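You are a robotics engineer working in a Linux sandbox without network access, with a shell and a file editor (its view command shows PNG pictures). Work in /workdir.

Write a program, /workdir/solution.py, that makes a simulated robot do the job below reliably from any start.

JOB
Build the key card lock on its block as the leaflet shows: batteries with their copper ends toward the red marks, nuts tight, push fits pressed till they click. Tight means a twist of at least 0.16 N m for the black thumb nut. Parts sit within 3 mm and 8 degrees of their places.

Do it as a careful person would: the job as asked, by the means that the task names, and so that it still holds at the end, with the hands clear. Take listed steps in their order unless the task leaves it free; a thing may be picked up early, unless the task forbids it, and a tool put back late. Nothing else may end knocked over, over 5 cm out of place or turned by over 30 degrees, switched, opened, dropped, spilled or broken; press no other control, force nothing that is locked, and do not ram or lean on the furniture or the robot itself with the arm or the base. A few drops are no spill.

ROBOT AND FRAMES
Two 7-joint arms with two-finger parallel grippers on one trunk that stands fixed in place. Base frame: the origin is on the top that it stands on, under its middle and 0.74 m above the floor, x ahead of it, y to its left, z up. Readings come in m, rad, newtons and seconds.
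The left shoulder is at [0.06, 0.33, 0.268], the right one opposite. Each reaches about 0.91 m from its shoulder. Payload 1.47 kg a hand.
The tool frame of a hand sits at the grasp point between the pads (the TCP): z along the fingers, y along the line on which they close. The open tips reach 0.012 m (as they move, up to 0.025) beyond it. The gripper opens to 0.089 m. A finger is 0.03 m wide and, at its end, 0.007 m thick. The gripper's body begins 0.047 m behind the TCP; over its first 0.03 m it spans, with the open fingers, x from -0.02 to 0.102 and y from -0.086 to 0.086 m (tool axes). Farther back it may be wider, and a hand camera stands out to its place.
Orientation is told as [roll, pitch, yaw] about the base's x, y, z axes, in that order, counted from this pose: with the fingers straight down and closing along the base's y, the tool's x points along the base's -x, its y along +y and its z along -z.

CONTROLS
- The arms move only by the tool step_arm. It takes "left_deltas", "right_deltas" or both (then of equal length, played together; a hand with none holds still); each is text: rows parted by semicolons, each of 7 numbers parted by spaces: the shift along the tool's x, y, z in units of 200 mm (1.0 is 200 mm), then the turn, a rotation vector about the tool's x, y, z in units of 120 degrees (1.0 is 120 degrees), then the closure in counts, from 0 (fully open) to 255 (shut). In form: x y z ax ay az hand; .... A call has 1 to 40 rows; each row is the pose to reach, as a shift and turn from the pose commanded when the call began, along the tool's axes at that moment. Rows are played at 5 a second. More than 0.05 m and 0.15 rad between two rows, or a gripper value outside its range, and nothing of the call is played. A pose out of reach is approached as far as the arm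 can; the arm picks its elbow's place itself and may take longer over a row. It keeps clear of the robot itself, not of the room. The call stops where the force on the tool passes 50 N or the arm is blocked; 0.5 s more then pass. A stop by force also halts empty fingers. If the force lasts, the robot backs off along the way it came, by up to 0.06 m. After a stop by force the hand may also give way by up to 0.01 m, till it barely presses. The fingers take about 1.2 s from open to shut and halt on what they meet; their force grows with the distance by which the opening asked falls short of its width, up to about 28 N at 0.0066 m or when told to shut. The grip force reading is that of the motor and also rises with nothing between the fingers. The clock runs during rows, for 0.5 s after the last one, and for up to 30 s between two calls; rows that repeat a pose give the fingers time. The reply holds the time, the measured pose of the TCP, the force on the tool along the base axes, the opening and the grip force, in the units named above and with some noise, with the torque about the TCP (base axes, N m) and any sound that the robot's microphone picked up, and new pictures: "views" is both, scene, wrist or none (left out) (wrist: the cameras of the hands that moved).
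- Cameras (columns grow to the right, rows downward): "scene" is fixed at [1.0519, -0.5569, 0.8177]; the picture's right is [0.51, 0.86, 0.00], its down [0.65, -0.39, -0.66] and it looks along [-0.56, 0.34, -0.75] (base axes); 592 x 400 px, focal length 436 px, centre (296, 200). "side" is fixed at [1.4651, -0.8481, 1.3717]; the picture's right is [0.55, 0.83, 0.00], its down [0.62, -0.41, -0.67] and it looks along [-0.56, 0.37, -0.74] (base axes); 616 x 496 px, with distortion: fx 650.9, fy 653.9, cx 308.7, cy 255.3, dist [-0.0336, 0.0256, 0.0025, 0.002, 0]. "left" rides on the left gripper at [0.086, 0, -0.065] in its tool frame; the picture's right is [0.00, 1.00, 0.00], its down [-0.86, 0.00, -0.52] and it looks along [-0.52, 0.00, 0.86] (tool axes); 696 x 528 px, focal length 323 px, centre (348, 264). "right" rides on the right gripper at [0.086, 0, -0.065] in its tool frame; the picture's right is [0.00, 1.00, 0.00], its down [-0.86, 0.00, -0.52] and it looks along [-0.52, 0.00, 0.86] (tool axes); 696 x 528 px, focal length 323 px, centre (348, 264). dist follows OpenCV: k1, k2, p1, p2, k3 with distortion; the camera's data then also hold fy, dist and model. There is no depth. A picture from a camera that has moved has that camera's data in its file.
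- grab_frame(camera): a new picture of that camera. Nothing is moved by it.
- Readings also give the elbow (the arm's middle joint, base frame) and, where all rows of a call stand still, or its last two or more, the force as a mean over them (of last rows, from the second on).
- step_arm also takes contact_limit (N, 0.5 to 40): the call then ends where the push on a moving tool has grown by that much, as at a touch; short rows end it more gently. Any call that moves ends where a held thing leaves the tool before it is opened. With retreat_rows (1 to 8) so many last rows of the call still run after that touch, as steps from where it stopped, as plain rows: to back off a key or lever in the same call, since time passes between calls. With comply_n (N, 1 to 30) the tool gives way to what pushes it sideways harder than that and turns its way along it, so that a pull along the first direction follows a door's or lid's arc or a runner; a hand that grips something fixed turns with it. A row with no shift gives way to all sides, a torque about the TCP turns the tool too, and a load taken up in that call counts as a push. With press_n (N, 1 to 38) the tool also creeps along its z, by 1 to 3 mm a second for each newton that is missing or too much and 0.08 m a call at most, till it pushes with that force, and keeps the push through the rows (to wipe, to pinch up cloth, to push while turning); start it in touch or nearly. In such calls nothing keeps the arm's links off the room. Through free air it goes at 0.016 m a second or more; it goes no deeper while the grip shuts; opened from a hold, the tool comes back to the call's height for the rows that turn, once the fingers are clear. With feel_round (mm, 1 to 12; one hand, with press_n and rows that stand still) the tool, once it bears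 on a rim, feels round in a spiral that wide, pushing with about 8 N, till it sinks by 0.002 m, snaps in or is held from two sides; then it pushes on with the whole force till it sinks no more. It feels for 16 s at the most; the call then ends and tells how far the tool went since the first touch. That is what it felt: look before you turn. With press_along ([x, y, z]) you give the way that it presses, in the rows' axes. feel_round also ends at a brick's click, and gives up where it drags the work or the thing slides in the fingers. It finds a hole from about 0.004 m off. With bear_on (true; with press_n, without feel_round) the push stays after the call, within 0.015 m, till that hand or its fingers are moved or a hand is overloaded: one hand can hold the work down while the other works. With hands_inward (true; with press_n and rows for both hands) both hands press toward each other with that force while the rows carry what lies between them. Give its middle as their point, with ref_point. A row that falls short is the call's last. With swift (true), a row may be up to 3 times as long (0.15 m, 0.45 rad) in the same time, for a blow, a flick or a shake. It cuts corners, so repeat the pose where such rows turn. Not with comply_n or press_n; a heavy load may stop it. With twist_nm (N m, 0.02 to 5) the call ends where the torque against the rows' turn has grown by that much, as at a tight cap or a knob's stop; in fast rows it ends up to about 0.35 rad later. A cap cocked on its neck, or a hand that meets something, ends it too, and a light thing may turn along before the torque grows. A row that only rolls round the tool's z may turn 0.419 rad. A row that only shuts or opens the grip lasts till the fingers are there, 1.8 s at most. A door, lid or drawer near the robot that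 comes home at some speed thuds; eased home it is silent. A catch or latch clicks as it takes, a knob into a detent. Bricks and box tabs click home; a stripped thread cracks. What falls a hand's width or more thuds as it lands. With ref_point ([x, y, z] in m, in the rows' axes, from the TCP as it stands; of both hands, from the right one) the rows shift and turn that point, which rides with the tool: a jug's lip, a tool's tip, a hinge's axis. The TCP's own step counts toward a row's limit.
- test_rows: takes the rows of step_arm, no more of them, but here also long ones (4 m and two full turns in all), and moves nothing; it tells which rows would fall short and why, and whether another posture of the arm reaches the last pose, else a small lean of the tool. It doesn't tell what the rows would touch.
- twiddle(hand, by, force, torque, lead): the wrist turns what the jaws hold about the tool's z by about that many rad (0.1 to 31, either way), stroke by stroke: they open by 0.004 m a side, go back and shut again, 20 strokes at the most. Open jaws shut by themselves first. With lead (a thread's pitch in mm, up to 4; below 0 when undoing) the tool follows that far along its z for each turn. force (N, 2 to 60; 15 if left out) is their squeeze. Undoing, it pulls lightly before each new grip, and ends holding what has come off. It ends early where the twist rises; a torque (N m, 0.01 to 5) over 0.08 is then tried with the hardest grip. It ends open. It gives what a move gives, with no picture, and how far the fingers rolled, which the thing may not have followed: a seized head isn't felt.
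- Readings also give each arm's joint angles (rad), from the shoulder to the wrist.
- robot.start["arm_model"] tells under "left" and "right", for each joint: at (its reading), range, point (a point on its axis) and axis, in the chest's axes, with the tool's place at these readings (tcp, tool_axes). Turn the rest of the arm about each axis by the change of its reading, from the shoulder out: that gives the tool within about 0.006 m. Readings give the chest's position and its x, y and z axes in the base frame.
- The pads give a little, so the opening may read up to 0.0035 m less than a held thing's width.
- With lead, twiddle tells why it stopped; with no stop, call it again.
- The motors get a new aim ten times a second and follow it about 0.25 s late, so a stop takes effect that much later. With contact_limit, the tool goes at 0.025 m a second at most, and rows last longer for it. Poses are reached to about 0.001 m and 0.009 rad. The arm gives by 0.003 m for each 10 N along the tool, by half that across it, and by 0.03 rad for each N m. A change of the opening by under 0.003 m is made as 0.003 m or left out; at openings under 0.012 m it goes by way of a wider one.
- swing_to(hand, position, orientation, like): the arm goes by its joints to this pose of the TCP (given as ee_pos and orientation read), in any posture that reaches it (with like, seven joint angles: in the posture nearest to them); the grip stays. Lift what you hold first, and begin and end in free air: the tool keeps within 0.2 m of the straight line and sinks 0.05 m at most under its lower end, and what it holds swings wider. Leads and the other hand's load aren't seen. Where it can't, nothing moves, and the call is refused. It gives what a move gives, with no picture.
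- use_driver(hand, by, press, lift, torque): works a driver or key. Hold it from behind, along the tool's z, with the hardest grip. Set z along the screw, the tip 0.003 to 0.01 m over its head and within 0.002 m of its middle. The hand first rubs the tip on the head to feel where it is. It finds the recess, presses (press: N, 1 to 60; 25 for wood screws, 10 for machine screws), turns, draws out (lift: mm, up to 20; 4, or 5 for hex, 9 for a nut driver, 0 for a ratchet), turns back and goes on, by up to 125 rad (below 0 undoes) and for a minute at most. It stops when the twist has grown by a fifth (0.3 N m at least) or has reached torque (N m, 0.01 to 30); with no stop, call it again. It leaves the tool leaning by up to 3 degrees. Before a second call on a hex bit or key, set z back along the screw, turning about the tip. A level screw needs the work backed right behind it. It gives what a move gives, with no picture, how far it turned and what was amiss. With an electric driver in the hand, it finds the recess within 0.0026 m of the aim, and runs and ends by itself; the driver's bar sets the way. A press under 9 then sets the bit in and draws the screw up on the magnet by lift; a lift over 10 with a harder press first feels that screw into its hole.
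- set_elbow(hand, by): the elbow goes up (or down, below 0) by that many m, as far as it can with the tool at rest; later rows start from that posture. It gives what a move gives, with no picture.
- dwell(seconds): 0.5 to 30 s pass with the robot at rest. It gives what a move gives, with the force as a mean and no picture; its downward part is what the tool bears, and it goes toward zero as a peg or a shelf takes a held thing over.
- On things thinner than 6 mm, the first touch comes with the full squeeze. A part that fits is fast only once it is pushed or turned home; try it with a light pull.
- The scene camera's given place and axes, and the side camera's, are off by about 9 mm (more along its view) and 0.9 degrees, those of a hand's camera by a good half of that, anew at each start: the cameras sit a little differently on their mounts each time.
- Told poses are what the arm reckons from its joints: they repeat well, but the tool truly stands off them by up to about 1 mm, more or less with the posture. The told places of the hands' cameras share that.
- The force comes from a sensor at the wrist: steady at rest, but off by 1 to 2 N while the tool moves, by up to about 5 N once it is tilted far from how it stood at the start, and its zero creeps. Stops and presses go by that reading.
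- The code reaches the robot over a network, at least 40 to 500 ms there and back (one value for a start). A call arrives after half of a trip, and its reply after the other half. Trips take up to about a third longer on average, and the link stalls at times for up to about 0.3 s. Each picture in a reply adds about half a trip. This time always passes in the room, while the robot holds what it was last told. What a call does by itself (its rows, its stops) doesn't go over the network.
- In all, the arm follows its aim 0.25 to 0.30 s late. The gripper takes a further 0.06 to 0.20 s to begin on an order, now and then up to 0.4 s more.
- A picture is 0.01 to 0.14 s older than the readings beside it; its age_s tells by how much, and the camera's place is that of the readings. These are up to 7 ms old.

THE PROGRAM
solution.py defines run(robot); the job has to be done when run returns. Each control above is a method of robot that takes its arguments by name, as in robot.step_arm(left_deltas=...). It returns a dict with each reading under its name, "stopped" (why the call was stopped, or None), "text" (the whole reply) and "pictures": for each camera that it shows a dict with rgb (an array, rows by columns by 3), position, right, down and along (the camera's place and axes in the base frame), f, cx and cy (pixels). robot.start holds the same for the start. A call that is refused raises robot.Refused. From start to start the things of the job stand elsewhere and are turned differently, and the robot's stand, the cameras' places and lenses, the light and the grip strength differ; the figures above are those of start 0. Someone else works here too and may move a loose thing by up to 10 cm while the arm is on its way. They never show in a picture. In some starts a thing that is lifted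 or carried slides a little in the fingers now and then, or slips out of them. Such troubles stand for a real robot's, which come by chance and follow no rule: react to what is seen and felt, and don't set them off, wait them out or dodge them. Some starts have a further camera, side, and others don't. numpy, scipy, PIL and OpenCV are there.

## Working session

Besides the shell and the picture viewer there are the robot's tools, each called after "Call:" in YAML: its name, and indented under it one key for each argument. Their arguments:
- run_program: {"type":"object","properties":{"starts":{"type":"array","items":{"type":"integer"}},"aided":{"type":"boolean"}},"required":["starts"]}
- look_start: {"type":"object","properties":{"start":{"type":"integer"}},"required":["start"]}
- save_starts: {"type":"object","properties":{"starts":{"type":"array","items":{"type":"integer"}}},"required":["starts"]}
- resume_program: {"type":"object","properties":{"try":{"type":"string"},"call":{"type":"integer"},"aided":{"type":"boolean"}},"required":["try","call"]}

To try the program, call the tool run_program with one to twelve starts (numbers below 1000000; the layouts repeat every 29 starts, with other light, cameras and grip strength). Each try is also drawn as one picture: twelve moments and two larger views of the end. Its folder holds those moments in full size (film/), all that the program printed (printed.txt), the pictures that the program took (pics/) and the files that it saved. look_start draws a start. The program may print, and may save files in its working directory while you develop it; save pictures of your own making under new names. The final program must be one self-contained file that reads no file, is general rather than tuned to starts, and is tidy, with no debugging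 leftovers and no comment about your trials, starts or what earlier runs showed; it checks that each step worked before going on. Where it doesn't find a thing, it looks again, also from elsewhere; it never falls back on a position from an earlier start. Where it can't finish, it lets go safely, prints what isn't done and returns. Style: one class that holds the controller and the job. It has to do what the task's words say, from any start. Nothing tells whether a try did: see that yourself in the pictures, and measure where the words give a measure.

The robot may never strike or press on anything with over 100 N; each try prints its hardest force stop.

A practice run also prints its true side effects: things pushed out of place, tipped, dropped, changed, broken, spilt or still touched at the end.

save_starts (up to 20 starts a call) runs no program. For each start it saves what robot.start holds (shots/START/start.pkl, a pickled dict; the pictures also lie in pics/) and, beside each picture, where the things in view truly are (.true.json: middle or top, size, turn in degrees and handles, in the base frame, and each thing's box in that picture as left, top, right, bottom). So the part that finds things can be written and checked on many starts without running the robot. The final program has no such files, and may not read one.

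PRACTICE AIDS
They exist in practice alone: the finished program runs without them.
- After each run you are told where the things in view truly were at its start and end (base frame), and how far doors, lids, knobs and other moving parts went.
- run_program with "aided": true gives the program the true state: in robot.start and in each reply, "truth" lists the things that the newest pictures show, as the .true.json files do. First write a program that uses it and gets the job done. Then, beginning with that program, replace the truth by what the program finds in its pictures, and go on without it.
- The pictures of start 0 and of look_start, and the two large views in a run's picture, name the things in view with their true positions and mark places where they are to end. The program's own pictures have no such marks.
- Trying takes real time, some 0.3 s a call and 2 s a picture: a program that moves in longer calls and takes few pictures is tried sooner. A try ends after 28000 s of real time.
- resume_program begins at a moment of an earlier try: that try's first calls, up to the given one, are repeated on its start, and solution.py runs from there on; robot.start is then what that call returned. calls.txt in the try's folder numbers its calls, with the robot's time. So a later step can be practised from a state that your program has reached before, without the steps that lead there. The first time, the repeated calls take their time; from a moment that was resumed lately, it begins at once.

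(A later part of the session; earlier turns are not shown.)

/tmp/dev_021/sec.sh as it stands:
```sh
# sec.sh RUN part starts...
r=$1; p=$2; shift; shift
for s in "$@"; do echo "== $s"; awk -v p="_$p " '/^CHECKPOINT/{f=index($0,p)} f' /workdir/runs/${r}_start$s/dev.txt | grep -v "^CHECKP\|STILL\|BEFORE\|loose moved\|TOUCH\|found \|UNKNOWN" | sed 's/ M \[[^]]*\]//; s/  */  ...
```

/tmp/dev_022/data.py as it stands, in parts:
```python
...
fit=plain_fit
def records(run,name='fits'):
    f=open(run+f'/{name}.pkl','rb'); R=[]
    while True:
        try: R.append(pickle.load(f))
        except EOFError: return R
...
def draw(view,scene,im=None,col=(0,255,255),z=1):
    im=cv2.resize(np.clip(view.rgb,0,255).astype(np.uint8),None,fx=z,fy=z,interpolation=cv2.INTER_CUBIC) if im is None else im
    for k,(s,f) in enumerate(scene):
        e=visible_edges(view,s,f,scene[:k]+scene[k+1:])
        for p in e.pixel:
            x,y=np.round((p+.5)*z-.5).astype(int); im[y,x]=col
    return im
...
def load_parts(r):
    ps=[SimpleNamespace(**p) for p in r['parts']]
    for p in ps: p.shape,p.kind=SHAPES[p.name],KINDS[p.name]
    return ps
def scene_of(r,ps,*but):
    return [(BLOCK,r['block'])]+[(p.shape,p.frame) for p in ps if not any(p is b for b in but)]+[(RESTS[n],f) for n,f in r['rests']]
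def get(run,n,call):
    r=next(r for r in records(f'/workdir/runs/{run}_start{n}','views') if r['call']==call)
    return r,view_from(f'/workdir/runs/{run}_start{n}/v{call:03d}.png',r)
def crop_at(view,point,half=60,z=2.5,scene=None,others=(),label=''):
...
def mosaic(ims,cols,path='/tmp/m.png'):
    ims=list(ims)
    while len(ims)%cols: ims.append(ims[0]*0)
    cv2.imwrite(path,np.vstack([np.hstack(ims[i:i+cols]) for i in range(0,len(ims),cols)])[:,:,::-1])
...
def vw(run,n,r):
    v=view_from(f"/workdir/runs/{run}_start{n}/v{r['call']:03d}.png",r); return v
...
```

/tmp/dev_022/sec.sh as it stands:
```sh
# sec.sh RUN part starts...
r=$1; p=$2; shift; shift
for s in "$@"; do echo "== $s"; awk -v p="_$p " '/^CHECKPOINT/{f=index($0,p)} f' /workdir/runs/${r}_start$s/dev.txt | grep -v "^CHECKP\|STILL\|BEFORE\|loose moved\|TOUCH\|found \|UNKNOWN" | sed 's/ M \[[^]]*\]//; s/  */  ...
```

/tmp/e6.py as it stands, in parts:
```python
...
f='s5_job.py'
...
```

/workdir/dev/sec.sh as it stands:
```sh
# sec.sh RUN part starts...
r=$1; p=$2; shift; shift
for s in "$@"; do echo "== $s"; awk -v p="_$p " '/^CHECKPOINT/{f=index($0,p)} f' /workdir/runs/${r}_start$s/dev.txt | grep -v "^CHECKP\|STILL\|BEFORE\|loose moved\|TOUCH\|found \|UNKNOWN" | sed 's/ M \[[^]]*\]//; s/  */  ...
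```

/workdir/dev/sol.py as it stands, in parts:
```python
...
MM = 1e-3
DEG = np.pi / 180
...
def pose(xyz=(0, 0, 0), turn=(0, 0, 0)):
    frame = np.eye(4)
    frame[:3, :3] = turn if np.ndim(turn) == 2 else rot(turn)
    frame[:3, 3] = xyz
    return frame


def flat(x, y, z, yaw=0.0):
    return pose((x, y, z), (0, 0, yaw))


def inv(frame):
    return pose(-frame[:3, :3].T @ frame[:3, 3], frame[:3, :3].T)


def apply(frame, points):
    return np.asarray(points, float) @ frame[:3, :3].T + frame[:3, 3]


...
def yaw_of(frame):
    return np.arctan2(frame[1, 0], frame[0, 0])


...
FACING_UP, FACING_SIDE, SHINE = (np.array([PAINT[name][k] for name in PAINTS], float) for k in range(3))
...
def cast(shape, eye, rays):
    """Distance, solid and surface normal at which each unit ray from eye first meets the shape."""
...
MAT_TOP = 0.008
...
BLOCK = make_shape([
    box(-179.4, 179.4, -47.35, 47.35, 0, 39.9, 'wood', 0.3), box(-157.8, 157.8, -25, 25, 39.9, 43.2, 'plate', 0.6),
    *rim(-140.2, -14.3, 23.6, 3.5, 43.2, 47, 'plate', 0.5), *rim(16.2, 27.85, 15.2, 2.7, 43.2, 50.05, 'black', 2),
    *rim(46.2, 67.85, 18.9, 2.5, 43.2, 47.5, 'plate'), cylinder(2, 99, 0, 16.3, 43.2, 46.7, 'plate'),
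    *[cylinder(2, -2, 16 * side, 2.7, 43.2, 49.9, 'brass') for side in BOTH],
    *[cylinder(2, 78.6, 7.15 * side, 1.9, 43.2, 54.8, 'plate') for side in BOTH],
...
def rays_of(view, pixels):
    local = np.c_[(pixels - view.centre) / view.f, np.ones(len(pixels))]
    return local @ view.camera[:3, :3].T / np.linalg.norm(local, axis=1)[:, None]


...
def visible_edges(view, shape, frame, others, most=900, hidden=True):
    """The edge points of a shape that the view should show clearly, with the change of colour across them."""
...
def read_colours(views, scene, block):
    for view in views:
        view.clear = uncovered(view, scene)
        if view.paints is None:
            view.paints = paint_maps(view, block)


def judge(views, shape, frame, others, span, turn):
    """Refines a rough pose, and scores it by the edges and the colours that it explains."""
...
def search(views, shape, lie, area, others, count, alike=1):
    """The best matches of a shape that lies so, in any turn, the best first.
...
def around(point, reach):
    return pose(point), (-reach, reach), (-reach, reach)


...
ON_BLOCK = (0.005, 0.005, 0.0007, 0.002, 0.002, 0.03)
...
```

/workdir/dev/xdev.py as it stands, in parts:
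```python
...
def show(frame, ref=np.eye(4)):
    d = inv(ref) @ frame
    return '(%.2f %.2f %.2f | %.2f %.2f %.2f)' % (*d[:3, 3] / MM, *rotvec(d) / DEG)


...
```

```bash
cd /workdir && cat > /tmp/a1.py <<'E'
exec(open('/workdir/dev/data.py').read())
ims=[]
for n,c in ((58,254),(66,264),(68,253)):
    R=records(f'/workdir/runs/023_start{n}','views')
    r=[r for r in R if r['who']=='confirm' and r['call']<=c][-1]; v=vw('023',n,r); ps=load_parts(r)
    p=[p for p in ps if p.name=='spindle'][0]; others=scene_of(r,ps,p)
    read_colours([v],others,r['block'])
    b=judge([v],p.shape,p.frame,others,.004,6*DEG)
    print(n,r['call'],'tool z',r['tool'][2,3],'own share %.2f score %.2f'%(b.share,b.score),show(b.frame,p.frame))
    area = around(apply(p.frame, p.shape.centre), np.clip(1.5 * p.shape.radius, 0.02, 0.11))
    ms=search([v], p.shape, p.frame, area, others, 3, 4)
    for m in ms: print('    rival %.2f %.2f'%(m.share,m.score),show(m.frame,p.frame))
    ims.append(crop_at(v,apply(p.frame,p.shape.centre),110,2,[(p.shape,b.frame)]+[(p.shape,m.frame) for m in ms[:1]],others,str(n)))
    ims.append(crop_at(v,apply(p.frame,p.shape.centre),110,2))
mosaic(ims[::2]+ims[1::2],3)
E
python3 /tmp/a1.py; sh dev/sec.sh 023 spindle 58 | head -40
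```

```text
58 254 tool z 0.0941 own share 0.83 score 0.58 (0.70 0.58 0.00 | 0.00 0.00 0.18)
    rival 0.33 0.61 (14.36 10.59 0.00 | 0.00 0.00 91.60)
    rival 0.33 0.59 (14.29 11.06 0.00 | 0.00 0.00 15.74)
66 264 tool z 0.094 own share 0.69 score 0.56 (0.32 0.17 0.00 | 0.00 0.00 1.30)
    rival 0.33 0.52 (12.69 12.57 0.00 | 0.00 0.00 22.94)
    rival 0.30 0.36 (2.08 5.81 0.00 | 0.00 0.00 12.37)
68 253 tool z 0.0932 own share 0.77 score 0.56 (-0.59 -0.27 0.00 | 0.00 0.00 -0.90)
    rival 0.43 0.71 (23.30 1.20 -0.00 | 0.00 0.00 19.92)
    rival 0.33 0.53 (-14.53 11.13 -0.00 | 0.00 0.00 54.49)
    rival 0.22 0.43 (-17.21 -13.07 -0.00 | 0.00 0.00 27.22)
== 58
PLAN spindle right cost 1.12 lean 22/23 x-axis [ 0.92 -0. 0.38] tip [ 0. -9.47 33.83] slack 18 0.5 s at 458 s
TROUBLE the spindle is not where it was at call 254 tool (244.01 -115.16 86.02 | -176.57 0.39 -34.65) q [ 0.19 1.1 0.02 0.86 -0.05 0.79 0.08]
 262 measure_block block moved (1.03 0.36 -0.06 | 0.00 -0.03 -0.05) share 0.76 at (582.97 -97.33 7.94 | 0.00 -0.03 8.22)
INSPECT spindle call 274 guess (243.53 -115.90 -0.08 | 0.02 0.03 89.81) 2 s cpu share 0.52 score 0.01 (159.65 -196.32 -9.71 | -3.50 2.85 62.18)
INSPECT spindle call 298 guess (396.52 -226.02 8.12 | -70.69 -68.35 -70.65) 0 s cpu None
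INSPECT spindle call 298 guess (398.82 31.28 8.11 | -70.05 -68.77 -70.01) 0 s cpu None
INSPECT spindle call 310 guess (260.89 -112.25 -0.09 | 0.02 0.03 76.71) 2 s cpu share 0.27 score 0.47 (260.43 -113.96 -0.09 | 0.01 0.03 54.28)
 TRUE spindle off by [-17.3 -0.7 -0. ] yaw -55 tilt 0
TROUBLE the spindle is not to be seen at call 310 tool (191.47 -57.33 126.05 | 152.73 -53.08 48.03) q [ 0.39 0.84 -0.01 1.24 -0.68 0.78 1.33]
 318 measure_block block moved (-0.10 -0.12 0.10 | 0.00 -0.01 0.02) share 0.75 at (582.88 -97.46 8.10 | 0.00 -0.01 8.24)
INSPECT spindle call 330 guess (243.60 -115.86 -0.14 | 0.01 0.01 89.79) 2 s cpu share 0.49 score 0.06 (160.51 -194.17 -1.59 | -0.58 2.43 55.24)
INSPECT spindle call 350 guess (397.61 -231.22 8.12 | -69.33 -69.25 -69.31) 0 s cpu None
INSPECT spindle call 350 guess (396.41 24.13 8.10 | -69.79 -68.95 -69.78) 0 s cpu None
INSPECT spindle call 362 guess (260.25 -116.15 -0.14 | -0.00 0.01 32.07) 3 s cpu share 0.29 score 0.51 (260.28 -114.51 -0.14 | 0.00 0.01 50.06)
 TRUE spindle off by [-17.1 -0.1 -0. ] yaw -50 tilt 0
TROUBLE the spindle is not to be seen at call 362 tool (190.66 -61.70 126.47 | 152.83 -52.81 48.18) q [ 0.38 0.83 -0.01 1.26 -0.68 0.77 1.33]
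 370 measure_block block moved (0.06 -0.12 0.06 | 0.00 -0.02 0.02) share 0.77 at (582.96 -97.57 8.06 | 0.00 -0.02 8.26)
INSPECT spindle call 382 guess (243.50 -115.81 -0.14 | 0.01 0.02 89.77) 2 s cpu share 0.42 score 0.58 (361.44 -225.35 8.11 | 2.41 -89.96 2.42)
INSPECT spindle call 406 guess (396.23 -229.46 8.10 | -69.87 -68.90 -69.84) 0 s cpu None
INSPECT spindle call 418 guess (258.86 -114.26 -0.14 | 0.01 0.02 60.94) 3 s cpu share 0.26 score 0.33 (172.28 -197.50 -0.11 | -0.01 0.02 -15.95)
INSPECT spindle call 430 guess (-100.63 148.92 -0.04 | -0.00 0.02 9.91) 7 s cpu share 0.36 score 0.78 (-97.53 146.23 -0.04 | -0.01 0.02 -30.19)
TROUBLE the spindle is not to be seen at call 430 tool (-79.29 94.35 127.06 | -91.75 -134.45 -15.82) q [ 0.52 0.32 -0.01 1.93 0.44 0.95 -1.85]
 438 measure_block block moved (-0.99 -0.66 -0.34 | -0.00 -0.02 -0.05) share 0.79 at (582.08 -98.36 7.66 | 0.00 -0.02 8.21)
INSPECT spindle call 450 guess (244.59 -114.94 0.26 | 0.02 0.01 89.82) 3 s cpu share 0.25 score 0.47 (175.02 -196.07 0.28 | 0.01 0.02 52.39)
INSPECT spindle call 470 guess (400.69 29.91 8.49 | -69.16 -69.35 -69.14) 0 s cpu None
INSPECT spindle call 470 guess (398.42 -175.71 8.48 | 68.83 -69.56 68.81) 0 s cpu None
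INSPECT spindle call 482 guess (-105.07 136.38 0.37 | 0.01 0.02 52.35) 7 s cpu share 0.55 score 0.91 (-158.00 155.44 -1.42 | -3.14 5.79 54.75)
PLAN none spindle
PLAN none spindle
PLAN none spindle
TROUBLE the spindle cannot be gripped where it seems to lie at call 482 tool (-59.20 100.45 127.26 | -52.82 -151.91 -9.30) q [ 0.48 0.5 0.02 1.63 0.31 1.21 -2.25]
Traceback (most recent call last):
 File "solution.py", line 1698, in mount
 return super().mount(name, seat)
 ~~~~~~~~~~~~~^^^^^^^^^^^^
 File "solution.py", line 1559, in mount
 part = self.fetch(name, seat)
 File "solution.py", line 1441, in fetch
 self.lose(part, 'cannot be gripped where it seems to lie')
```

View /tmp/m.png

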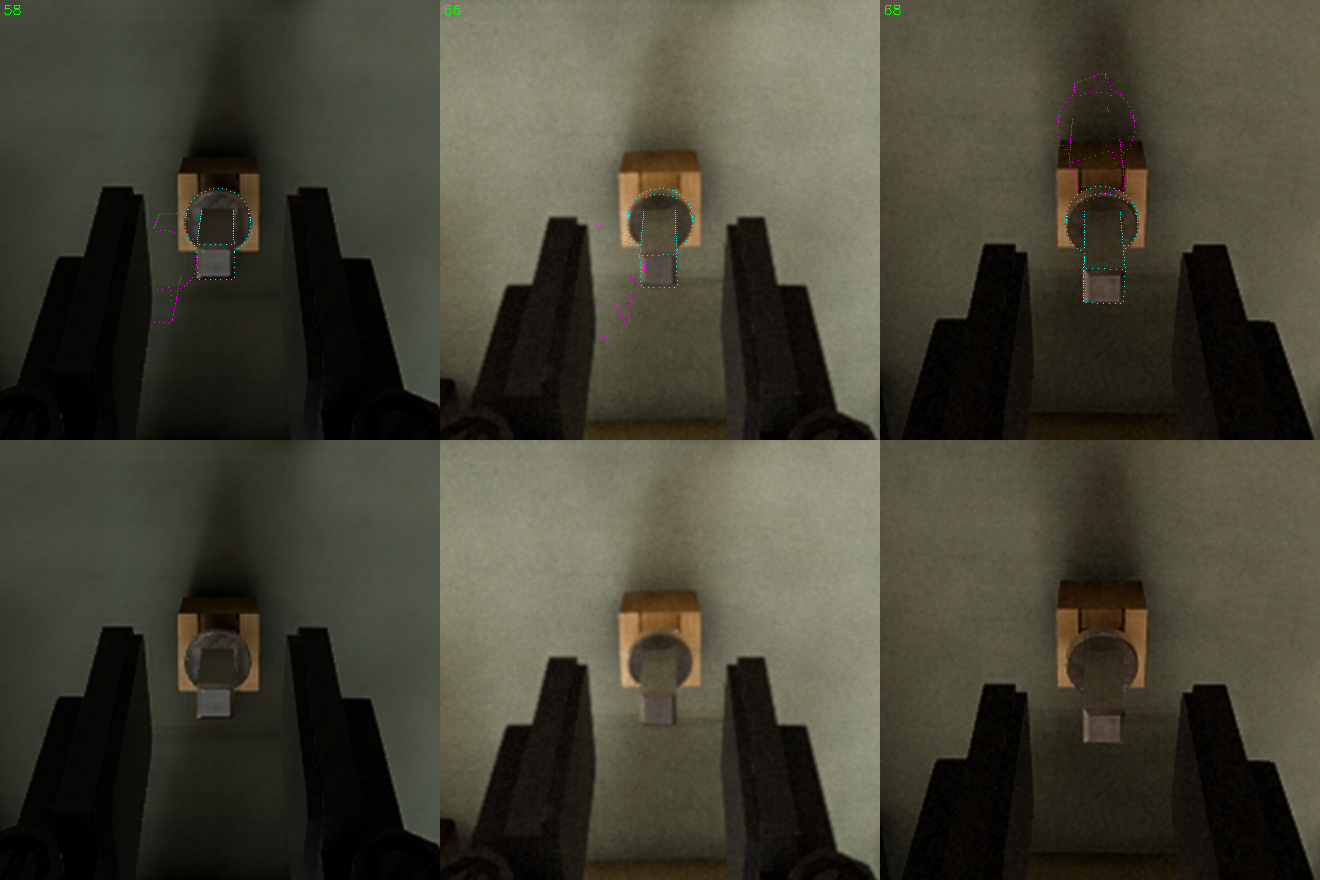

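```bash
cd /workdir && sh dev/sec.sh 023 nut 71 | head -120
```

```text
== 71
PLAN nut right cost 0.38 lean 0/0 x-axis [-0.5 0.87 -0. ] tip [ 0. -0. 3.75] slack 18 1.4 s at 621 s
 confirm (0.15 0.20 0.00 | 0.00 0.00 -2.99)
 TRUE nut off by [-0.7 0.1 0.2] yaw -0 tilt 0
 confirm (-0.08 -0.76 0.00 | 0.00 0.00 -2.00)
 taken w 22.1 28.2 q [-0.16 0.42 0.03 2.01 -0.02 0.71 -2.24]
 HELD line_up nut off by [ 0.1 0.1 -0.3] yaw -0 tilt 0
 372 measure_held nut moved (0.04 -0.07 -0.09 | 0.06 0.04 0.00) share 0.26 at (-148.86 -0.53 96.88 | 0.11 -0.03 -0.29)
 372 measure_block block moved (1.73 0.14 -0.36 | 0.01 -0.01 0.03) share 0.31 at (553.62 -198.71 7.64 | 0.01 -0.01 0.70)
 372 measure_block block moved (0.45 -0.09 0.05 | -0.01 0.01 -0.01) share 0.48 at (553.71 -204.27 8.05 | -0.01 0.01 0.66)
 touch (-0.03 0.87 10.93 | 0.24 0.39 0.17) F [-0.1 0.4 0.7] w 22.1
 touch (0.16 -0.14 10.83 | 0.01 -0.01 0.17) F [-0.7 -0.1 1.3] w 22.1
 touch (0.06 -0.34 10.83 | 0.01 -0.01 0.80) F [-0.4 0.8 1.3] w 22.1
 touch (0.28 0.66 10.83 | 0.01 -0.01 -0.80) F [-1.1 0.5 1.1] w 22.1
 touch (-0.54 0.07 10.93 | -0.17 -0.38 -0.17) F [-0.6 0.4 1.2] w 22.1
 HELD insert nut off by [-0.2 -0.3 -0.4] yaw 0 tilt 1
 385 measure_held nut moved (0.03 -0.06 -0.72 | 0.09 0.05 0.00) share 0.24 at (-148.59 -0.74 86.41 | 0.23 0.39 1.26)
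 touch (0.78 -0.69 10.93 | 0.14 0.33 1.26) F [-0.4 0.6 1. ] w 22.1
 touch (-0.51 1.29 10.63 | -0.13 -0.22 -1.49) F [-0.5 0.2 1.1] w 22.1
 touch (-0.70 -1.05 10.73 | 0.17 0.28 0.35) F [-0.7 0.3 1. ] w 22.1
 touch (1.21 0.07 10.93 | -0.14 -0.10 1.32) F [-0.6 0.6 0.6] w 22.1
 touch (-0.72 0.74 10.53 | -0.24 -0.02 -1.60) F [-0.6 0.5 1. ] w 22.1
 touch (0.65 -1.32 10.53 | 0.25 -0.20 -0.12) F [-0.2 0.8 0.9] w 22.1
 HELD insert nut off by [ 0.3 -0. -0.2] yaw 0 tilt 2
 398 measure_held nut moved (0.02 -0.03 -0.54 | 0.04 0.02 0.00) share 0.25 at (-148.59 0.65 86.30 | -0.07 0.55 2.12)
 touch (0.30 0.68 10.63 | -0.11 0.52 2.01) F [-0.6 0.5 0.7] w 22.1
 touch (-0.77 -0.25 10.63 | 0.16 -0.51 -2.01) F [-0.8 0.1 0.9] w 22.1
 touch (1.50 -0.29 10.43 | -0.24 0.31 0.12) F [-0.9 0.7 0.9] w 22.1
 touch (-1.01 1.67 10.43 | 0.00 -0.22 1.78) F [-0.4 0.5 1. ] w 22.1
 touch (-0.32 -1.60 10.63 | 0.26 0.13 -2.18) F [-0.6 0.6 1. ] w 22.1
 touch (1.71 0.95 10.33 | 0.03 -0.26 -0.17) F [-0.6 0.5 1.1] w 22.1
 HELD insert nut off by [ 0.2 -0.1 -0.8] yaw 0 tilt 3
 411 measure_held nut moved (0.03 -0.05 0.03 | 0.01 0.01 0.00) share 0.23 at (-151.57 -0.16 86.26 | -0.15 0.50 2.29)
 touch (-2.40 -0.21 10.63 | -0.16 0.49 2.18) F [-0.7 0.5 0.9] w 22.1
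 touch (1.24 -1.53 10.33 | 0.06 -0.57 -1.72) F [-0.6 1. 0.9] w 22.1
 touch (0.02 1.76 10.33 | 0.02 0.33 -0.29) F [-1.3 0.4 1.1] w 22.1
 touch (-0.92 -1.28 10.33 | 0.11 -0.28 2.41) F [-0.6 0.3 0.6] w 22.1
 touch (0.74 0.56 10.43 | 0.02 0.45 -2.40) F [-0.4 0.7 0.4] w 22.1
 touch (-0.68 1.18 10.33 | -0.34 -0.08 0.00) F [-0.5 0.2 1. ] w 22.1
 HELD insert nut off by [-0.5 0.2 -0.6] yaw 1 tilt 4
 424 measure_held nut moved (0.03 -0.05 -0.48 | 0.02 0.01 0.00) share 0.23 at (-149.07 -1.77 86.95 | 0.08 -0.30 2.52)
 touch (0.29 -1.92 10.33 | 0.06 -0.31 2.52) F [-0.2 0.2 0.9] w 21.6
 touch (0.84 1.86 10.13 | 0.21 0.10 -2.69) F [-0.2 0.1 0.4] w 21.6
 touch (-1.61 -0.70 10.23 | -0.33 0.12 0.29) F [-0.4 0.2 0.6] w 21.6
 touch (1.78 -1.01 10.03 | 0.12 -0.08 2.52) F [-0.4 0.1 0.5] w 21.6
 touch (-0.78 1.65 10.23 | 0.17 -0.05 -2.41) F [-0.4 0.5 0.8] w 21.6
 touch (-0.47 -1.61 10.13 | 0.06 0.02 -0.40) F [-0.6 0.4 1.1] w 21.6
 HELD insert nut off by [ 0.5 -0.3 -0.9] yaw 1 tilt 5
 437 measure_held nut moved (0.03 -0.05 -0.66 | 0.01 0.01 0.00) share 0.22 at (-147.14 0.65 86.07 | -0.05 -0.11 3.27)
 touch (2.15 0.71 10.03 | -0.03 -0.17 3.21) F [-0.2 0.3 0.5] w 21.6
 touch (-2.19 0.54 10.23 | -0.09 -0.06 -3.09) F [-0.4 0.5 0.8] w 21.6
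 touch (1.68 -1.71 9.93 | -0.09 -0.07 -0.11) F [-0.1 0.3 0.9] w 21.6
 touch (-0.03 1.85 10.13 | 0.02 0.20 2.98) F [-0.4 0.4 0.9] w 21.6
 touch (-1.64 -1.53 10.03 | -0.02 0.17 -2.86) F [-0.6 0.2 1. ] w 21.6
 touch (2.70 -0.02 9.93 | -0.09 -0.07 -0.17) F [-0.4 0.4 1.3] w 21.6
 HELD insert nut off by [ 0.2 -0.5 -1.3] yaw 1 tilt 6
 450 measure_held nut moved (0.04 -0.07 -0.39 | 0.02 0.01 0.00) share 0.23 at (-151.12 1.17 85.94 | 0.32 -0.15 3.21)
 touch (-1.96 1.23 10.33 | 0.31 -0.16 3.21) F [-0.5 0.4 1.2] w 21.6
 touch (0.30 -2.40 9.73 | -0.30 0.08 -2.92) F [-0.5 0.1 1. ] w 21.6
 touch (1.78 2.12 9.73 | 0.18 -0.18 -0.52) F [-0.4 0.2 1. ] w 21.6
 touch (-2.63 -0.31 10.43 | -0.36 0.16 3.50) F [-0.4 -0.3 1.3] w 21.6
 touch (2.55 -1.32 9.43 | 0.30 -0.18 -2.98) F [-0.3 0.5 0.6] w 21.6
 touch (-0.38 3.20 8.43 | 0.27 0.34 0.00) F [0.1 2.5 0.9] w 21.6
TROUBLE the nut keeps catching on its seat at call 461 tool (-149.20 2.88 111.83 | -89.69 -155.45 -0.19) q [ 0.35 -0.17 -0. 2.56 0.01 0.75 -1.76]
 HELD mount nut off by [-0. -0.3 -0.6] yaw 1 tilt 7
 [466 swing_to] stopped (right hand): the held thing left the tool; the commanded pose is now the measured one
 472 measure_block block moved (-1.46 5.02 -0.46 | -0.02 0.01 0.02) share 0.83 at (552.19 -199.27 7.54 | -0.02 0.01 0.68)
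INSPECT nut call 484 guess (25.87 -200.08 102.11 | 0.07 -0.10 0.27) 3 s cpu share 0.73 score 1.43 (68.30 -211.39 11.55 | -49.13 -79.93 -49.16)
 TRUE nut off by [ 0.2 -0.3 -0.1] yaw 83 tilt 88
 TRUE nut off by [24.2 5.5 -4.1] yaw 66 tilt 0
PLAN none nut
PLAN none nut
PLAN none nut
PLAN none nut
PLAN none nut
PLAN none nut
TROUBLE the nut cannot be gripped where it seems to lie at call 484 tool (8.34 -189.98 131.91 | 43.71 159.17 -5.30) q [-0.17 0.1 0.07 2.28 -0.22 0.53 -2.53]
 492 measure_block block moved (0.20 0.01 -0.41 | -0.02 -0.01 -0.00) share 0.89 at (552.39 -199.26 7.59 | -0.02 -0.01 0.68)
INSPECT nut call 504 guess (68.12 -211.39 11.47 | -49.14 -79.91 -49.15) 3 s cpu share 0.75 score 1.48 (68.25 -211.39 11.47 | -48.20 -80.31 -48.21)
 TRUE nut off by [ 0.2 -0.2 -0.1] yaw 82 tilt 88
 TRUE nut off by [24.2 5.5 -4.1] yaw 65 tilt 0
PLAN none nut
PLAN none nut
PLAN none nut
PLAN none nut
PLAN none nut
PLAN none nut
TROUBLE the nut cannot be gripped where it seems to lie at call 504 tool (-10.57 -160.66 128.17 | 157.66 -43.82 49.29) q [-0.04 0. -0.04 2.48 -1.19 0.27 1.56]
 512 measure_block block moved (0.02 0.71 -0.12 | -0.01 -0.03 0.01) share 0.87 at (552.41 -198.56 7.88 | -0.01 -0.03 0.69)
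INSPECT nut call 524 guess (68.20 -212.11 11.19 | -48.22 -80.29 -48.20) 3 s cpu share 0.75 score 1.48 (68.30 -211.90 11.19 | -49.19 -79.88 -49.18)
 TRUE nut off by [-0.1 -0.5 -0.1] yaw 84 tilt 88
 TRUE nut off by [24. 5.3 -4.1] yaw 67 tilt 0
PLAN none nut
PLAN none nut
PLAN none nut
PLAN none nut
PLAN none nut
PLAN none nut
TROUBLE the nut cannot be gripped where it seems to lie at call 524 tool (-10.88 -162.14 127.01 | 157.59 -43.32 49.41) q [-0.03 0. -0.05 2.48 -1.21 0.27 1.57]
Traceback (most recent call last):
 File "solution.py", line 1698, in mount
 return super().mount(name, seat)
 ~~~~~~~~~~~~~^^^^^^^^^^^^
 File "solution.py", line 1559, in mount
 part = self.fetch(name, seat)
 File "solution.py", line 1441, in fetch
 self.lose(part, 'cannot be gripped where it seems to lie')
 ~~~~~~~~~^^^^^^^^^^^^^^^^^^^^^^^^^^^^^^^^^^^^^^^^^^^^^^^^^
 File "solution.py", line 1273, in lose
 raise RuntimeError(f'the {part.name} {how}')
RuntimeError: the nut cannot be gripped where it seems to lie

During handling of the above exception, another exception occurred:

Traceback (most recent call last):
 File "solution.py", line 1762, in run
 d = Dev(robot); d.run(); log('END', d.reply['time_s'])
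 ~~~~~^^
 File "solution.py", line 920, in run
 self.measure_seated(self.complete(*steps[0]))
```

```bash
cd /workdir && cat > /tmp/a2.py <<'E'
exec(open('/workdir/dev/data.py').read())
r,v=get('023',71,372); ps=load_parts(r); sc=scene_of(r,ps)
im=draw(v,sc[:1]+[],z=1) if 0 else None
e=visible_edges(v,BLOCK,r['block'],sc[1:])
im=cv2.resize(np.clip(v.rgb*1.5,0,255).astype(np.uint8),None,fx=2,fy=2,interpolation=cv2.INTER_CUBIC)
for p in e.pixel:
    x,y=np.round((p+.5)*2-.5).astype(int); im[y,x]=(0,255,255)
cv2.imwrite('/tmp/m.png',im[:,:,::-1])
E
python3 /tmp/a2.py; grep -h "measure_block" runs/023_*/dev.txt | awk '{print $13}' | sort | awk '{a[substr($1,1,3)]++} END{for(k in a) print k,a[k]}' | sort; for s in 58 61 66 67 68 69 70 71 72 80; do grep "measure_block" runs/023_start$s/dev.txt | awk -v s=$s '$13<0.6{print s,$0}'; done | cut -c1-120
```

```text
0.3 1
0.4 5
0.6 12
0.7 68
0.8 141
0.9 33
61     319 measure_block block moved (1.52 -0.30 0.06 | -0.01 -0.00 0.02) share 0.49 at (557.01 -107.32 8.06 | -0.01 -0.
61     319 measure_block block moved (0.49 -1.01 0.01 | -0.01 -0.00 -0.43) share 0.49 at (557.02 -107.30 8.01 | -0.01 -0
61     405 measure_block block moved (0.16 0.26 -0.24 | 0.02 -0.06 -0.14) share 0.42 at (554.62 -107.57 7.76 | 0.02 -0.0
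61     405 measure_block block moved (0.00 -0.72 -0.25 | 0.02 -0.06 -0.14) share 0.41 at (554.63 -107.56 7.75 | 0.02 -0.
71     372 measure_block block moved (1.73 0.14 -0.36 | 0.01 -0.01 0.03) share 0.31 at (553.62 -198.71 7.64 | 0.01 -0.01
71     372 measure_block block moved (0.45 -0.09 0.05 | -0.01 0.01 -0.01) share 0.48 at (553.71 -204.27 8.05 | -0.01 0.0
```

View /tmp/m.png

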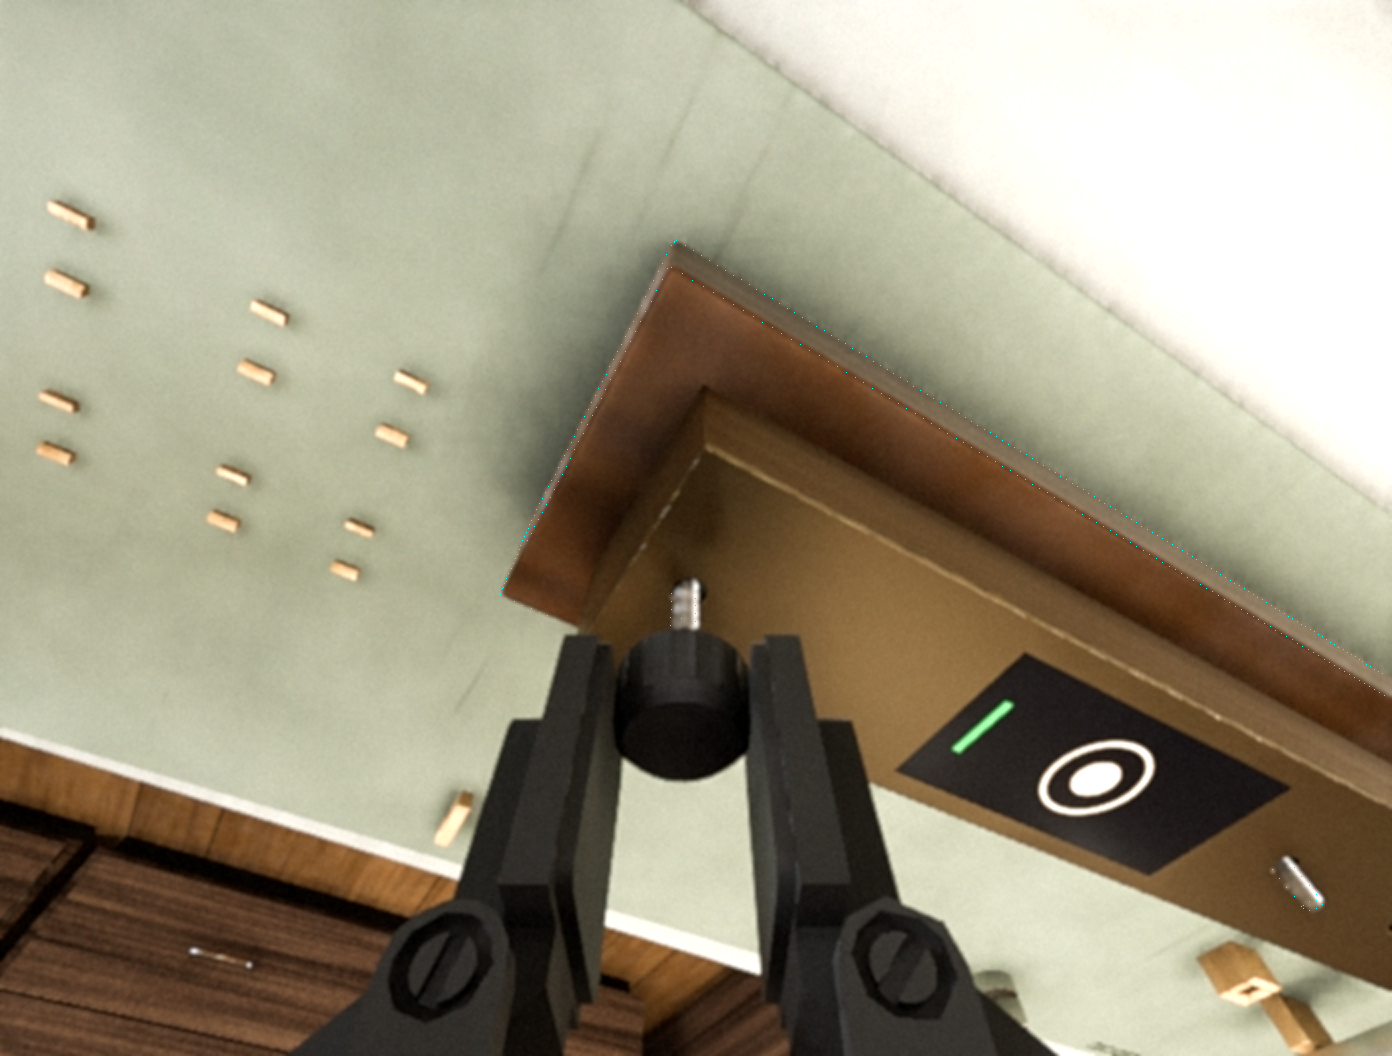

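```bash
cd /workdir && cat dev/s1_geo.py | sed -n 60,221p; cat dev/blk.py
```

```text
def tilt_of(frame):
    return slant(-frame[:3, 2])


def wrap(angle):
    return (angle + np.pi) % (2 * np.pi) - np.pi


def gap(a, b):
    """Distance and angle between two poses."""
    return np.linalg.norm(a[:3, 3] - b[:3, 3]), np.linalg.norm(rotvec(inv(a) @ b))


def between(a, b, share):
    step = inv(a) @ b
    return a @ pose(step[:3, 3] * share, rotvec(step) * share)


# ---------------------------------------------------------------- shapes

# colour facing up, colour facing sideways, and by what factor it may be lighter or darker (metals mirror the room)
PAINT = {
    'mat': ((132, 140, 122), (90, 96, 83), 1.2), 'wood': ((95, 65, 42), (45, 36, 25), 1),
    'plate': ((180, 185, 180), (110, 113, 106), 1), 'black': ((28, 27, 26), (11, 11, 11), 1),
    'red': ((235, 80, 45), (120, 35, 15), 1), 'white': ((226, 225, 212), (200, 198, 188), 1),
    'blue': ((75, 138, 202), (30, 70, 115), 1), 'copper': ((100, 48, 10), (70, 38, 12), 1.5),
    'green': ((14, 110, 50), (5, 60, 25), 1), 'orange': ((240, 150, 70), (110, 52, 11), 1),
    'steel': ((105, 95, 84), (110, 112, 100), 1.8), 'brass': ((115, 75, 8), (62, 48, 11), 1.5),
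    'bronze': ((92, 72, 43), (69, 63, 37), 1.3), 'grey': ((56, 55, 53), (18, 19, 17), 1),
    'pine': ((180, 152, 110), (140, 115, 78), 1), 'hole': ((32, 28, 22), (32, 28, 22), 1),
}
PAINTS = list(PAINT)
FACING_UP, FACING_SIDE, SHINE = (np.array([PAINT[name][k] for name in PAINTS], float) for k in range(3))


def box(x0, x1, y0, y1, z0, z1, paint, weight=1.0):
    """A solid; its weight tells how much its edges count in a fit."""
    low, high = np.sort([[x0, y0, z0], [x1, y1, z1]], axis=0) * MM
    return low, high, -1, PAINTS.index(paint), weight


def cylinder(axis, u, v, radius, start, end, paint, weight=1.0):
    low, high = [u - radius, v - radius], [u + radius, v + radius]
    low.insert(axis, start)
    high.insert(axis, end)
    return np.array(low) * MM, np.array(high) * MM, axis, PAINTS.index(paint), weight


def rim(x0, x1, y, wall, z0, z1, paint, weight=1.0):
    return [box(x0, x0 + wall, -y, y, z0, z1, paint, weight), box(x1 - wall, x1, -y, y, z0, z1, paint, weight),
            box(x0, x1, -y, wall - y, z0, z1, paint, weight), box(x0, x1, y - wall, y, z0, z1, paint, weight)]


def make_shape(solids, spacing=1.2 * MM):
    """A rigid thing, with points spread along the sharp edges of its solids."""
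    low, high, axis, paint, weight = (np.array(column) for column in zip(*solids))
    mid, half, centre = (low + high) / 2, (high - low) / 2, (low.min(0) + high.max(0)) / 2
    counts = np.maximum(2, np.round(2 * half / spacing)).astype(int)
    points, tangents, owner, unit = [np.zeros((0, 3))], [np.zeros((0, 3))], [], np.eye(3)
    for k in np.flatnonzero(weight > 0):
        for a in (range(3) if axis[k] < 0 else [axis[k]]):
            b, c = (a + 1) % 3, (a + 2) % 3
            if axis[k] < 0:
                run = spread(counts[k, a]) * half[k, a] * unit[a]
                lines = [(run + sb * half[k, b] * unit[b] + sc * half[k, c] * unit[c], np.tile(unit[a], (len(run), 1)))
                         for sb in (-1, 1) for sc in (-1, 1)]
            else:
                angle = np.pi * spread(3 * counts[k, b] + 4)
                ring = half[k, b] * (np.cos(angle) * unit[b] + np.sin(angle) * unit[c])
                lines = [(ring + side * half[k, a] * unit[a], np.cos(angle) * unit[c] - np.sin(angle) * unit[b])
                         for side in (-1, 1)]
            for line, tangent in lines:
                points.append(mid[k] + line)
                tangents.append(tangent)
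                owner += [k] * len(line)
    points, signs = np.vstack(points), np.array(list(product((-1, 1), repeat=3)))
    corners = (mid[axis < 0, None] + half[axis < 0, None] * signs).reshape(-1, 3)
    return SimpleNamespace(solids=solids, mid=mid, half=half, axis=axis, paint=paint, weight=weight, counts=counts,
                           low=low.min(0), high=high.max(0), centre=centre, radius=np.linalg.norm(high.max(0) - centre),
                           points=points, tangents=np.vstack(tangents), owner=np.array(owner, int),
                           outline=np.vstack([corners, points[::len(points) // 250 + 1]]))


def spread(count):
    return ((np.arange(count) + 0.5) / count * 2 - 1)[:, None]


def edge_points(shape, eye):
    """Points on the sharp edges and on the outlines of the cylinders as seen from eye."""
    points, tangents, owner = [shape.points], [shape.tangents], [shape.owner]
    for k in np.flatnonzero((shape.weight > 0) & (shape.axis >= 0)):
        a = shape.axis[k]
        along, count = np.eye(3)[a], shape.counts[k, a]
        out = (eye - shape.mid[k]) * (1 - along)
        ratio = shape.half[k, (a + 1) % 3] / (np.linalg.norm(out) + 1e-9)
        cos = min(1.0, ratio)
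        for side in (-1, 1):
            outline = (cos * out + side * np.sqrt(1 - cos * cos) * np.cross(along, out)) * ratio
            points.append(shape.mid[k] + outline + spread(count) * shape.half[k, a] * along)
            tangents.append(np.tile(along, (count, 1)))
            owner.append(np.full(count, k))
    return np.vstack(points), np.vstack(tangents), np.concatenate(owner)


def cast(shape, eye, rays):
    """Distance, solid and surface normal at which each unit ray from eye first meets the shape."""
    best, which, normal = np.full(len(rays), np.inf), np.zeros(len(rays), int), np.zeros((len(rays), 3))
    for k, axis in enumerate(shape.axis):
        to, half = shape.mid[k] - eye, shape.half[k]
        near = np.flatnonzero(to @ to - np.maximum(rays @ to, 0) ** 2 <= half @ half)
        if not len(near):
            continue
        ray = rays[near] + 1e-12
        enter, leave = (to - np.sign(ray) * half) / ray, (to + np.sign(ray) * half) / ray
        b, c = (axis + 1) % 3, (axis + 2) % 3
        if axis >= 0:
            square, dot = ray[:, b] ** 2 + ray[:, c] ** 2, ray[:, b] * to[b] + ray[:, c] * to[c]
            rest = dot * dot - square * (to[b] ** 2 + to[c] ** 2 - half[b] ** 2)
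            root = np.sqrt(np.maximum(rest, 0))
            enter[:, b] = enter[:, c] = np.where(rest > 0, (dot - root) / square, np.inf)
            leave[:, b] = leave[:, c] = (dot + root) / square
        distance, face = enter.max(1), enter.argmax(1)
        hit = (distance < leave.min(1)) & (distance > 0) & (distance < best[near])
        distance, face, ray, near = distance[hit], face[hit], ray[hit], near[hit]
        facing = -np.eye(3)[face] * np.sign(ray)
        if axis >= 0:
            outward = (ray * distance[:, None] - to) * (1 - np.eye(3)[axis]) / half[b]
            facing = np.where((face == axis)[:, None], facing, outward)
        best[near], which[near], normal[near] = distance, k, facing
    return best, which, normal


def distances(scene, points, beyond=0.08):
    """Signed distance of each point from the nearest thing of a scene, a list of (shape, pose)."""
    least = np.full(len(points), beyond)
    for shape, frame in scene:
        local = apply(inv(frame), points)
        near = np.flatnonzero((np.maximum(shape.low - local, local - shape.high) < beyond).all(1))
        offset = np.abs(local[near, None] - shape.mid)
        out = offset - shape.half
        for k in np.flatnonzero(shape.axis >= 0):
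            b, c = (shape.axis[k] + 1) % 3, (shape.axis[k] + 2) % 3
            out[:, k, b], out[:, k, c] = np.hypot(offset[:, k, b], offset[:, k, c]) - shape.half[k, b], -1
        signed = np.linalg.norm(np.maximum(out, 0), axis=2) + np.minimum(out.max(2), 0)
        least[near] = np.minimum(least[near], signed.min(1))
    return least


def outline(scene):
    return np.vstack([apply(frame, shape.outline) for shape, frame in scene])


def riding(load, tool):
    return [(shape, tool @ frame) for shape, frame in load]


def clearance(scene, other):
    return min(distances(scene, outline(other)).min(), distances(other, outline(scene)).min())


# blk.py RUN starts.. : changes of the block's true place over the views
import sys; a=sys.argv[1:]
exec(open('/workdir/dev/data.py').read())
for n in a[1:]:
    last=None; out=[]
    for r in records(f'/workdir/runs/{a[0]}_start{n}','views'):
        b=[t for t in things_of(r['truth']) if t['name']=='lock test block']
        if not b: continue
        c=np.r_[np.array(b[0]['centre'][:2])/MM,b[0]['yaw']]
        if last is not None and np.abs(c-last[0]).max()>1.1: out.append(f"{last[1]}->{r['call']} {r['who']} {(c-last[0]).round(1)}")
        last=c,r['call']
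    print(n,'; '.join(out))
```

```bash
cd /workdir && cat > dev/t_block.py <<'E'
exec(open('/workdir/dev/data.py').read())
import multiprocessing as mp
old_trace=trace
def make_trace(k,p):
  def trace(view, pixels, scene):
    eye, rays = view.camera[:3, 3], rays_of(view, pixels)
    depth, paint = np.full(len(rays), np.inf), np.zeros(len(rays), int)
    up, owner, sheen = np.ones(len(rays)), np.full(len(rays), -1), np.zeros(len(rays))
    for index, (shape, frame) in enumerate(scene):
        to = apply(frame, shape.centre) - eye
        near = np.flatnonzero(to @ to - np.maximum(rays @ to, 0) ** 2 <= shape.radius ** 2)
        if len(near):
            distance, which, normal = cast(shape, apply(inv(frame), eye), rays[near] @ frame[:3, :3])
            hit = distance < depth[near]
            near, normal = near[hit], normal[hit] @ frame[:3, :3].T
            depth[near], paint[near], owner[near] = distance[hit], shape.paint[which[hit]], index
            up[near] = np.clip(normal[:, 2], 0, 1)
            sheen[near] = k * (1 + (normal * rays[near]).sum(1)) ** p * (shape.axis[which[hit]] < 0)
    colour = FACING_UP[paint] * up[:, None] + FACING_SIDE[paint] * (1 - up[:, None])
    return depth, paint, colour + (FACING_UP[0] - colour) * sheen[:, None]*(paint==1)[:,None], owner
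  return trace
def job(a):
    global trace
    run,n=a; R=records(f'/workdir/runs/{run}_start{n}','views'); out=[]
    for r in R:
        if r['who'] not in ('line_up','measure_seated'): continue
        v=vw(run,n,r); ps=load_parts(r); sc=scene_of(r,ps); b=r['block']; level=flat(*b[:2,3],MAT_TOP,yaw_of(b))
        cov=any(p.name=='cover' and p.seat is not None for p in ps)
        if not cov and r['call']%3: continue
        row=[]
        for trace in VAR:
            fs=[fit([v],BLOCK,level@pose(np.array(d)*MM),sc[1:],ON_BLOCK) for d in ((0,0,0),(1.2,1.2,0),(-1.2,-1.2,0))]
            P=np.array([apply(f.frame,apply(inv(b),r['tool'][:3,3]))[:2] for f in fs])
            row.append((np.mean([f.share for f in fs]),np.ptp(P,axis=0).max()/MM,*apply(fs[0].frame,(0,0,0))[:2]/MM))
        out.append((run,n,r['call'],cov,row))
    return out
VAR=[old_trace,make_trace(0.7,3),make_trace(1,5),make_trace(0.9,2)]
jobs=[tuple(d.split('/')[-1].split('_start')) for d in sorted(glob.glob('/workdir/runs/023_*'))]
res=mp.Pool(2).map(job,jobs); pickle.dump(res,open('/tmp/tb.pkl','wb'))
for cov in (False,True):
    A=np.concatenate([(lambda a:a-np.median(a,axis=0)*(0,0,1,1))(np.array([o[4] for o in out]))[[o[3]==cov for o in out]] for out in res])
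    for k in range(len(VAR)): print(cov,k,len(A),'share %.3f min %.2f <.6: %d | spread>0.5: %d | dev rms %.2f'%(A[:,k,0].mean(),A[:,k,0].min(),(A[:,k,0]<.6).sum(),(A[:,k,1]>.5).sum(),np.sqrt(np.mean(np.minimum(A[:,k,2:]**2,4)))))
for out in res:
    for o in out:
        if min(x[0] for x in o[4])<0.55: print(o[:3],np.array(o[4])[:,:2].T.ravel())
E
time OMP_NUM_THREADS=1 python3 dev/t_block.py
```

```text
False 0 66 share 0.814 min 0.64 <.6: 0 | spread>0.5: 8 | dev rms 0.27
False 1 66 share 0.815 min 0.64 <.6: 0 | spread>0.5: 7 | dev rms 0.30
False 2 66 share 0.816 min 0.64 <.6: 0 | spread>0.5: 7 | dev rms 0.31
False 3 66 share 0.817 min 0.64 <.6: 0 | spread>0.5: 7 | dev rms 0.31
True 0 56 share 0.836 min 0.30 <.6: 3 | spread>0.5: 6 | dev rms 0.48
True 1 56 share 0.868 min 0.50 <.6: 1 | spread>0.5: 9 | dev rms 0.38
True 2 56 share 0.888 min 0.70 <.6: 0 | spread>0.5: 8 | dev rms 0.34
True 3 56 share 0.849 min 0.69 <.6: 0 | spread>0.5: 10 | dev rms 0.36
('023', '61', 319) [0.49 0.63 0.7  0.78 0.02 2.84 0.01 0.01]
('023', '61', 405) [0.4  0.67 0.71 0.81 0.49 0.65 0.6  0.66]
('023', '71', 372) [0.3  0.5  0.7  0.78 0.27 0.03 0.01 0.  ]
real	1m3.178s
user	1m43.489s
sys	0m0.277s
```

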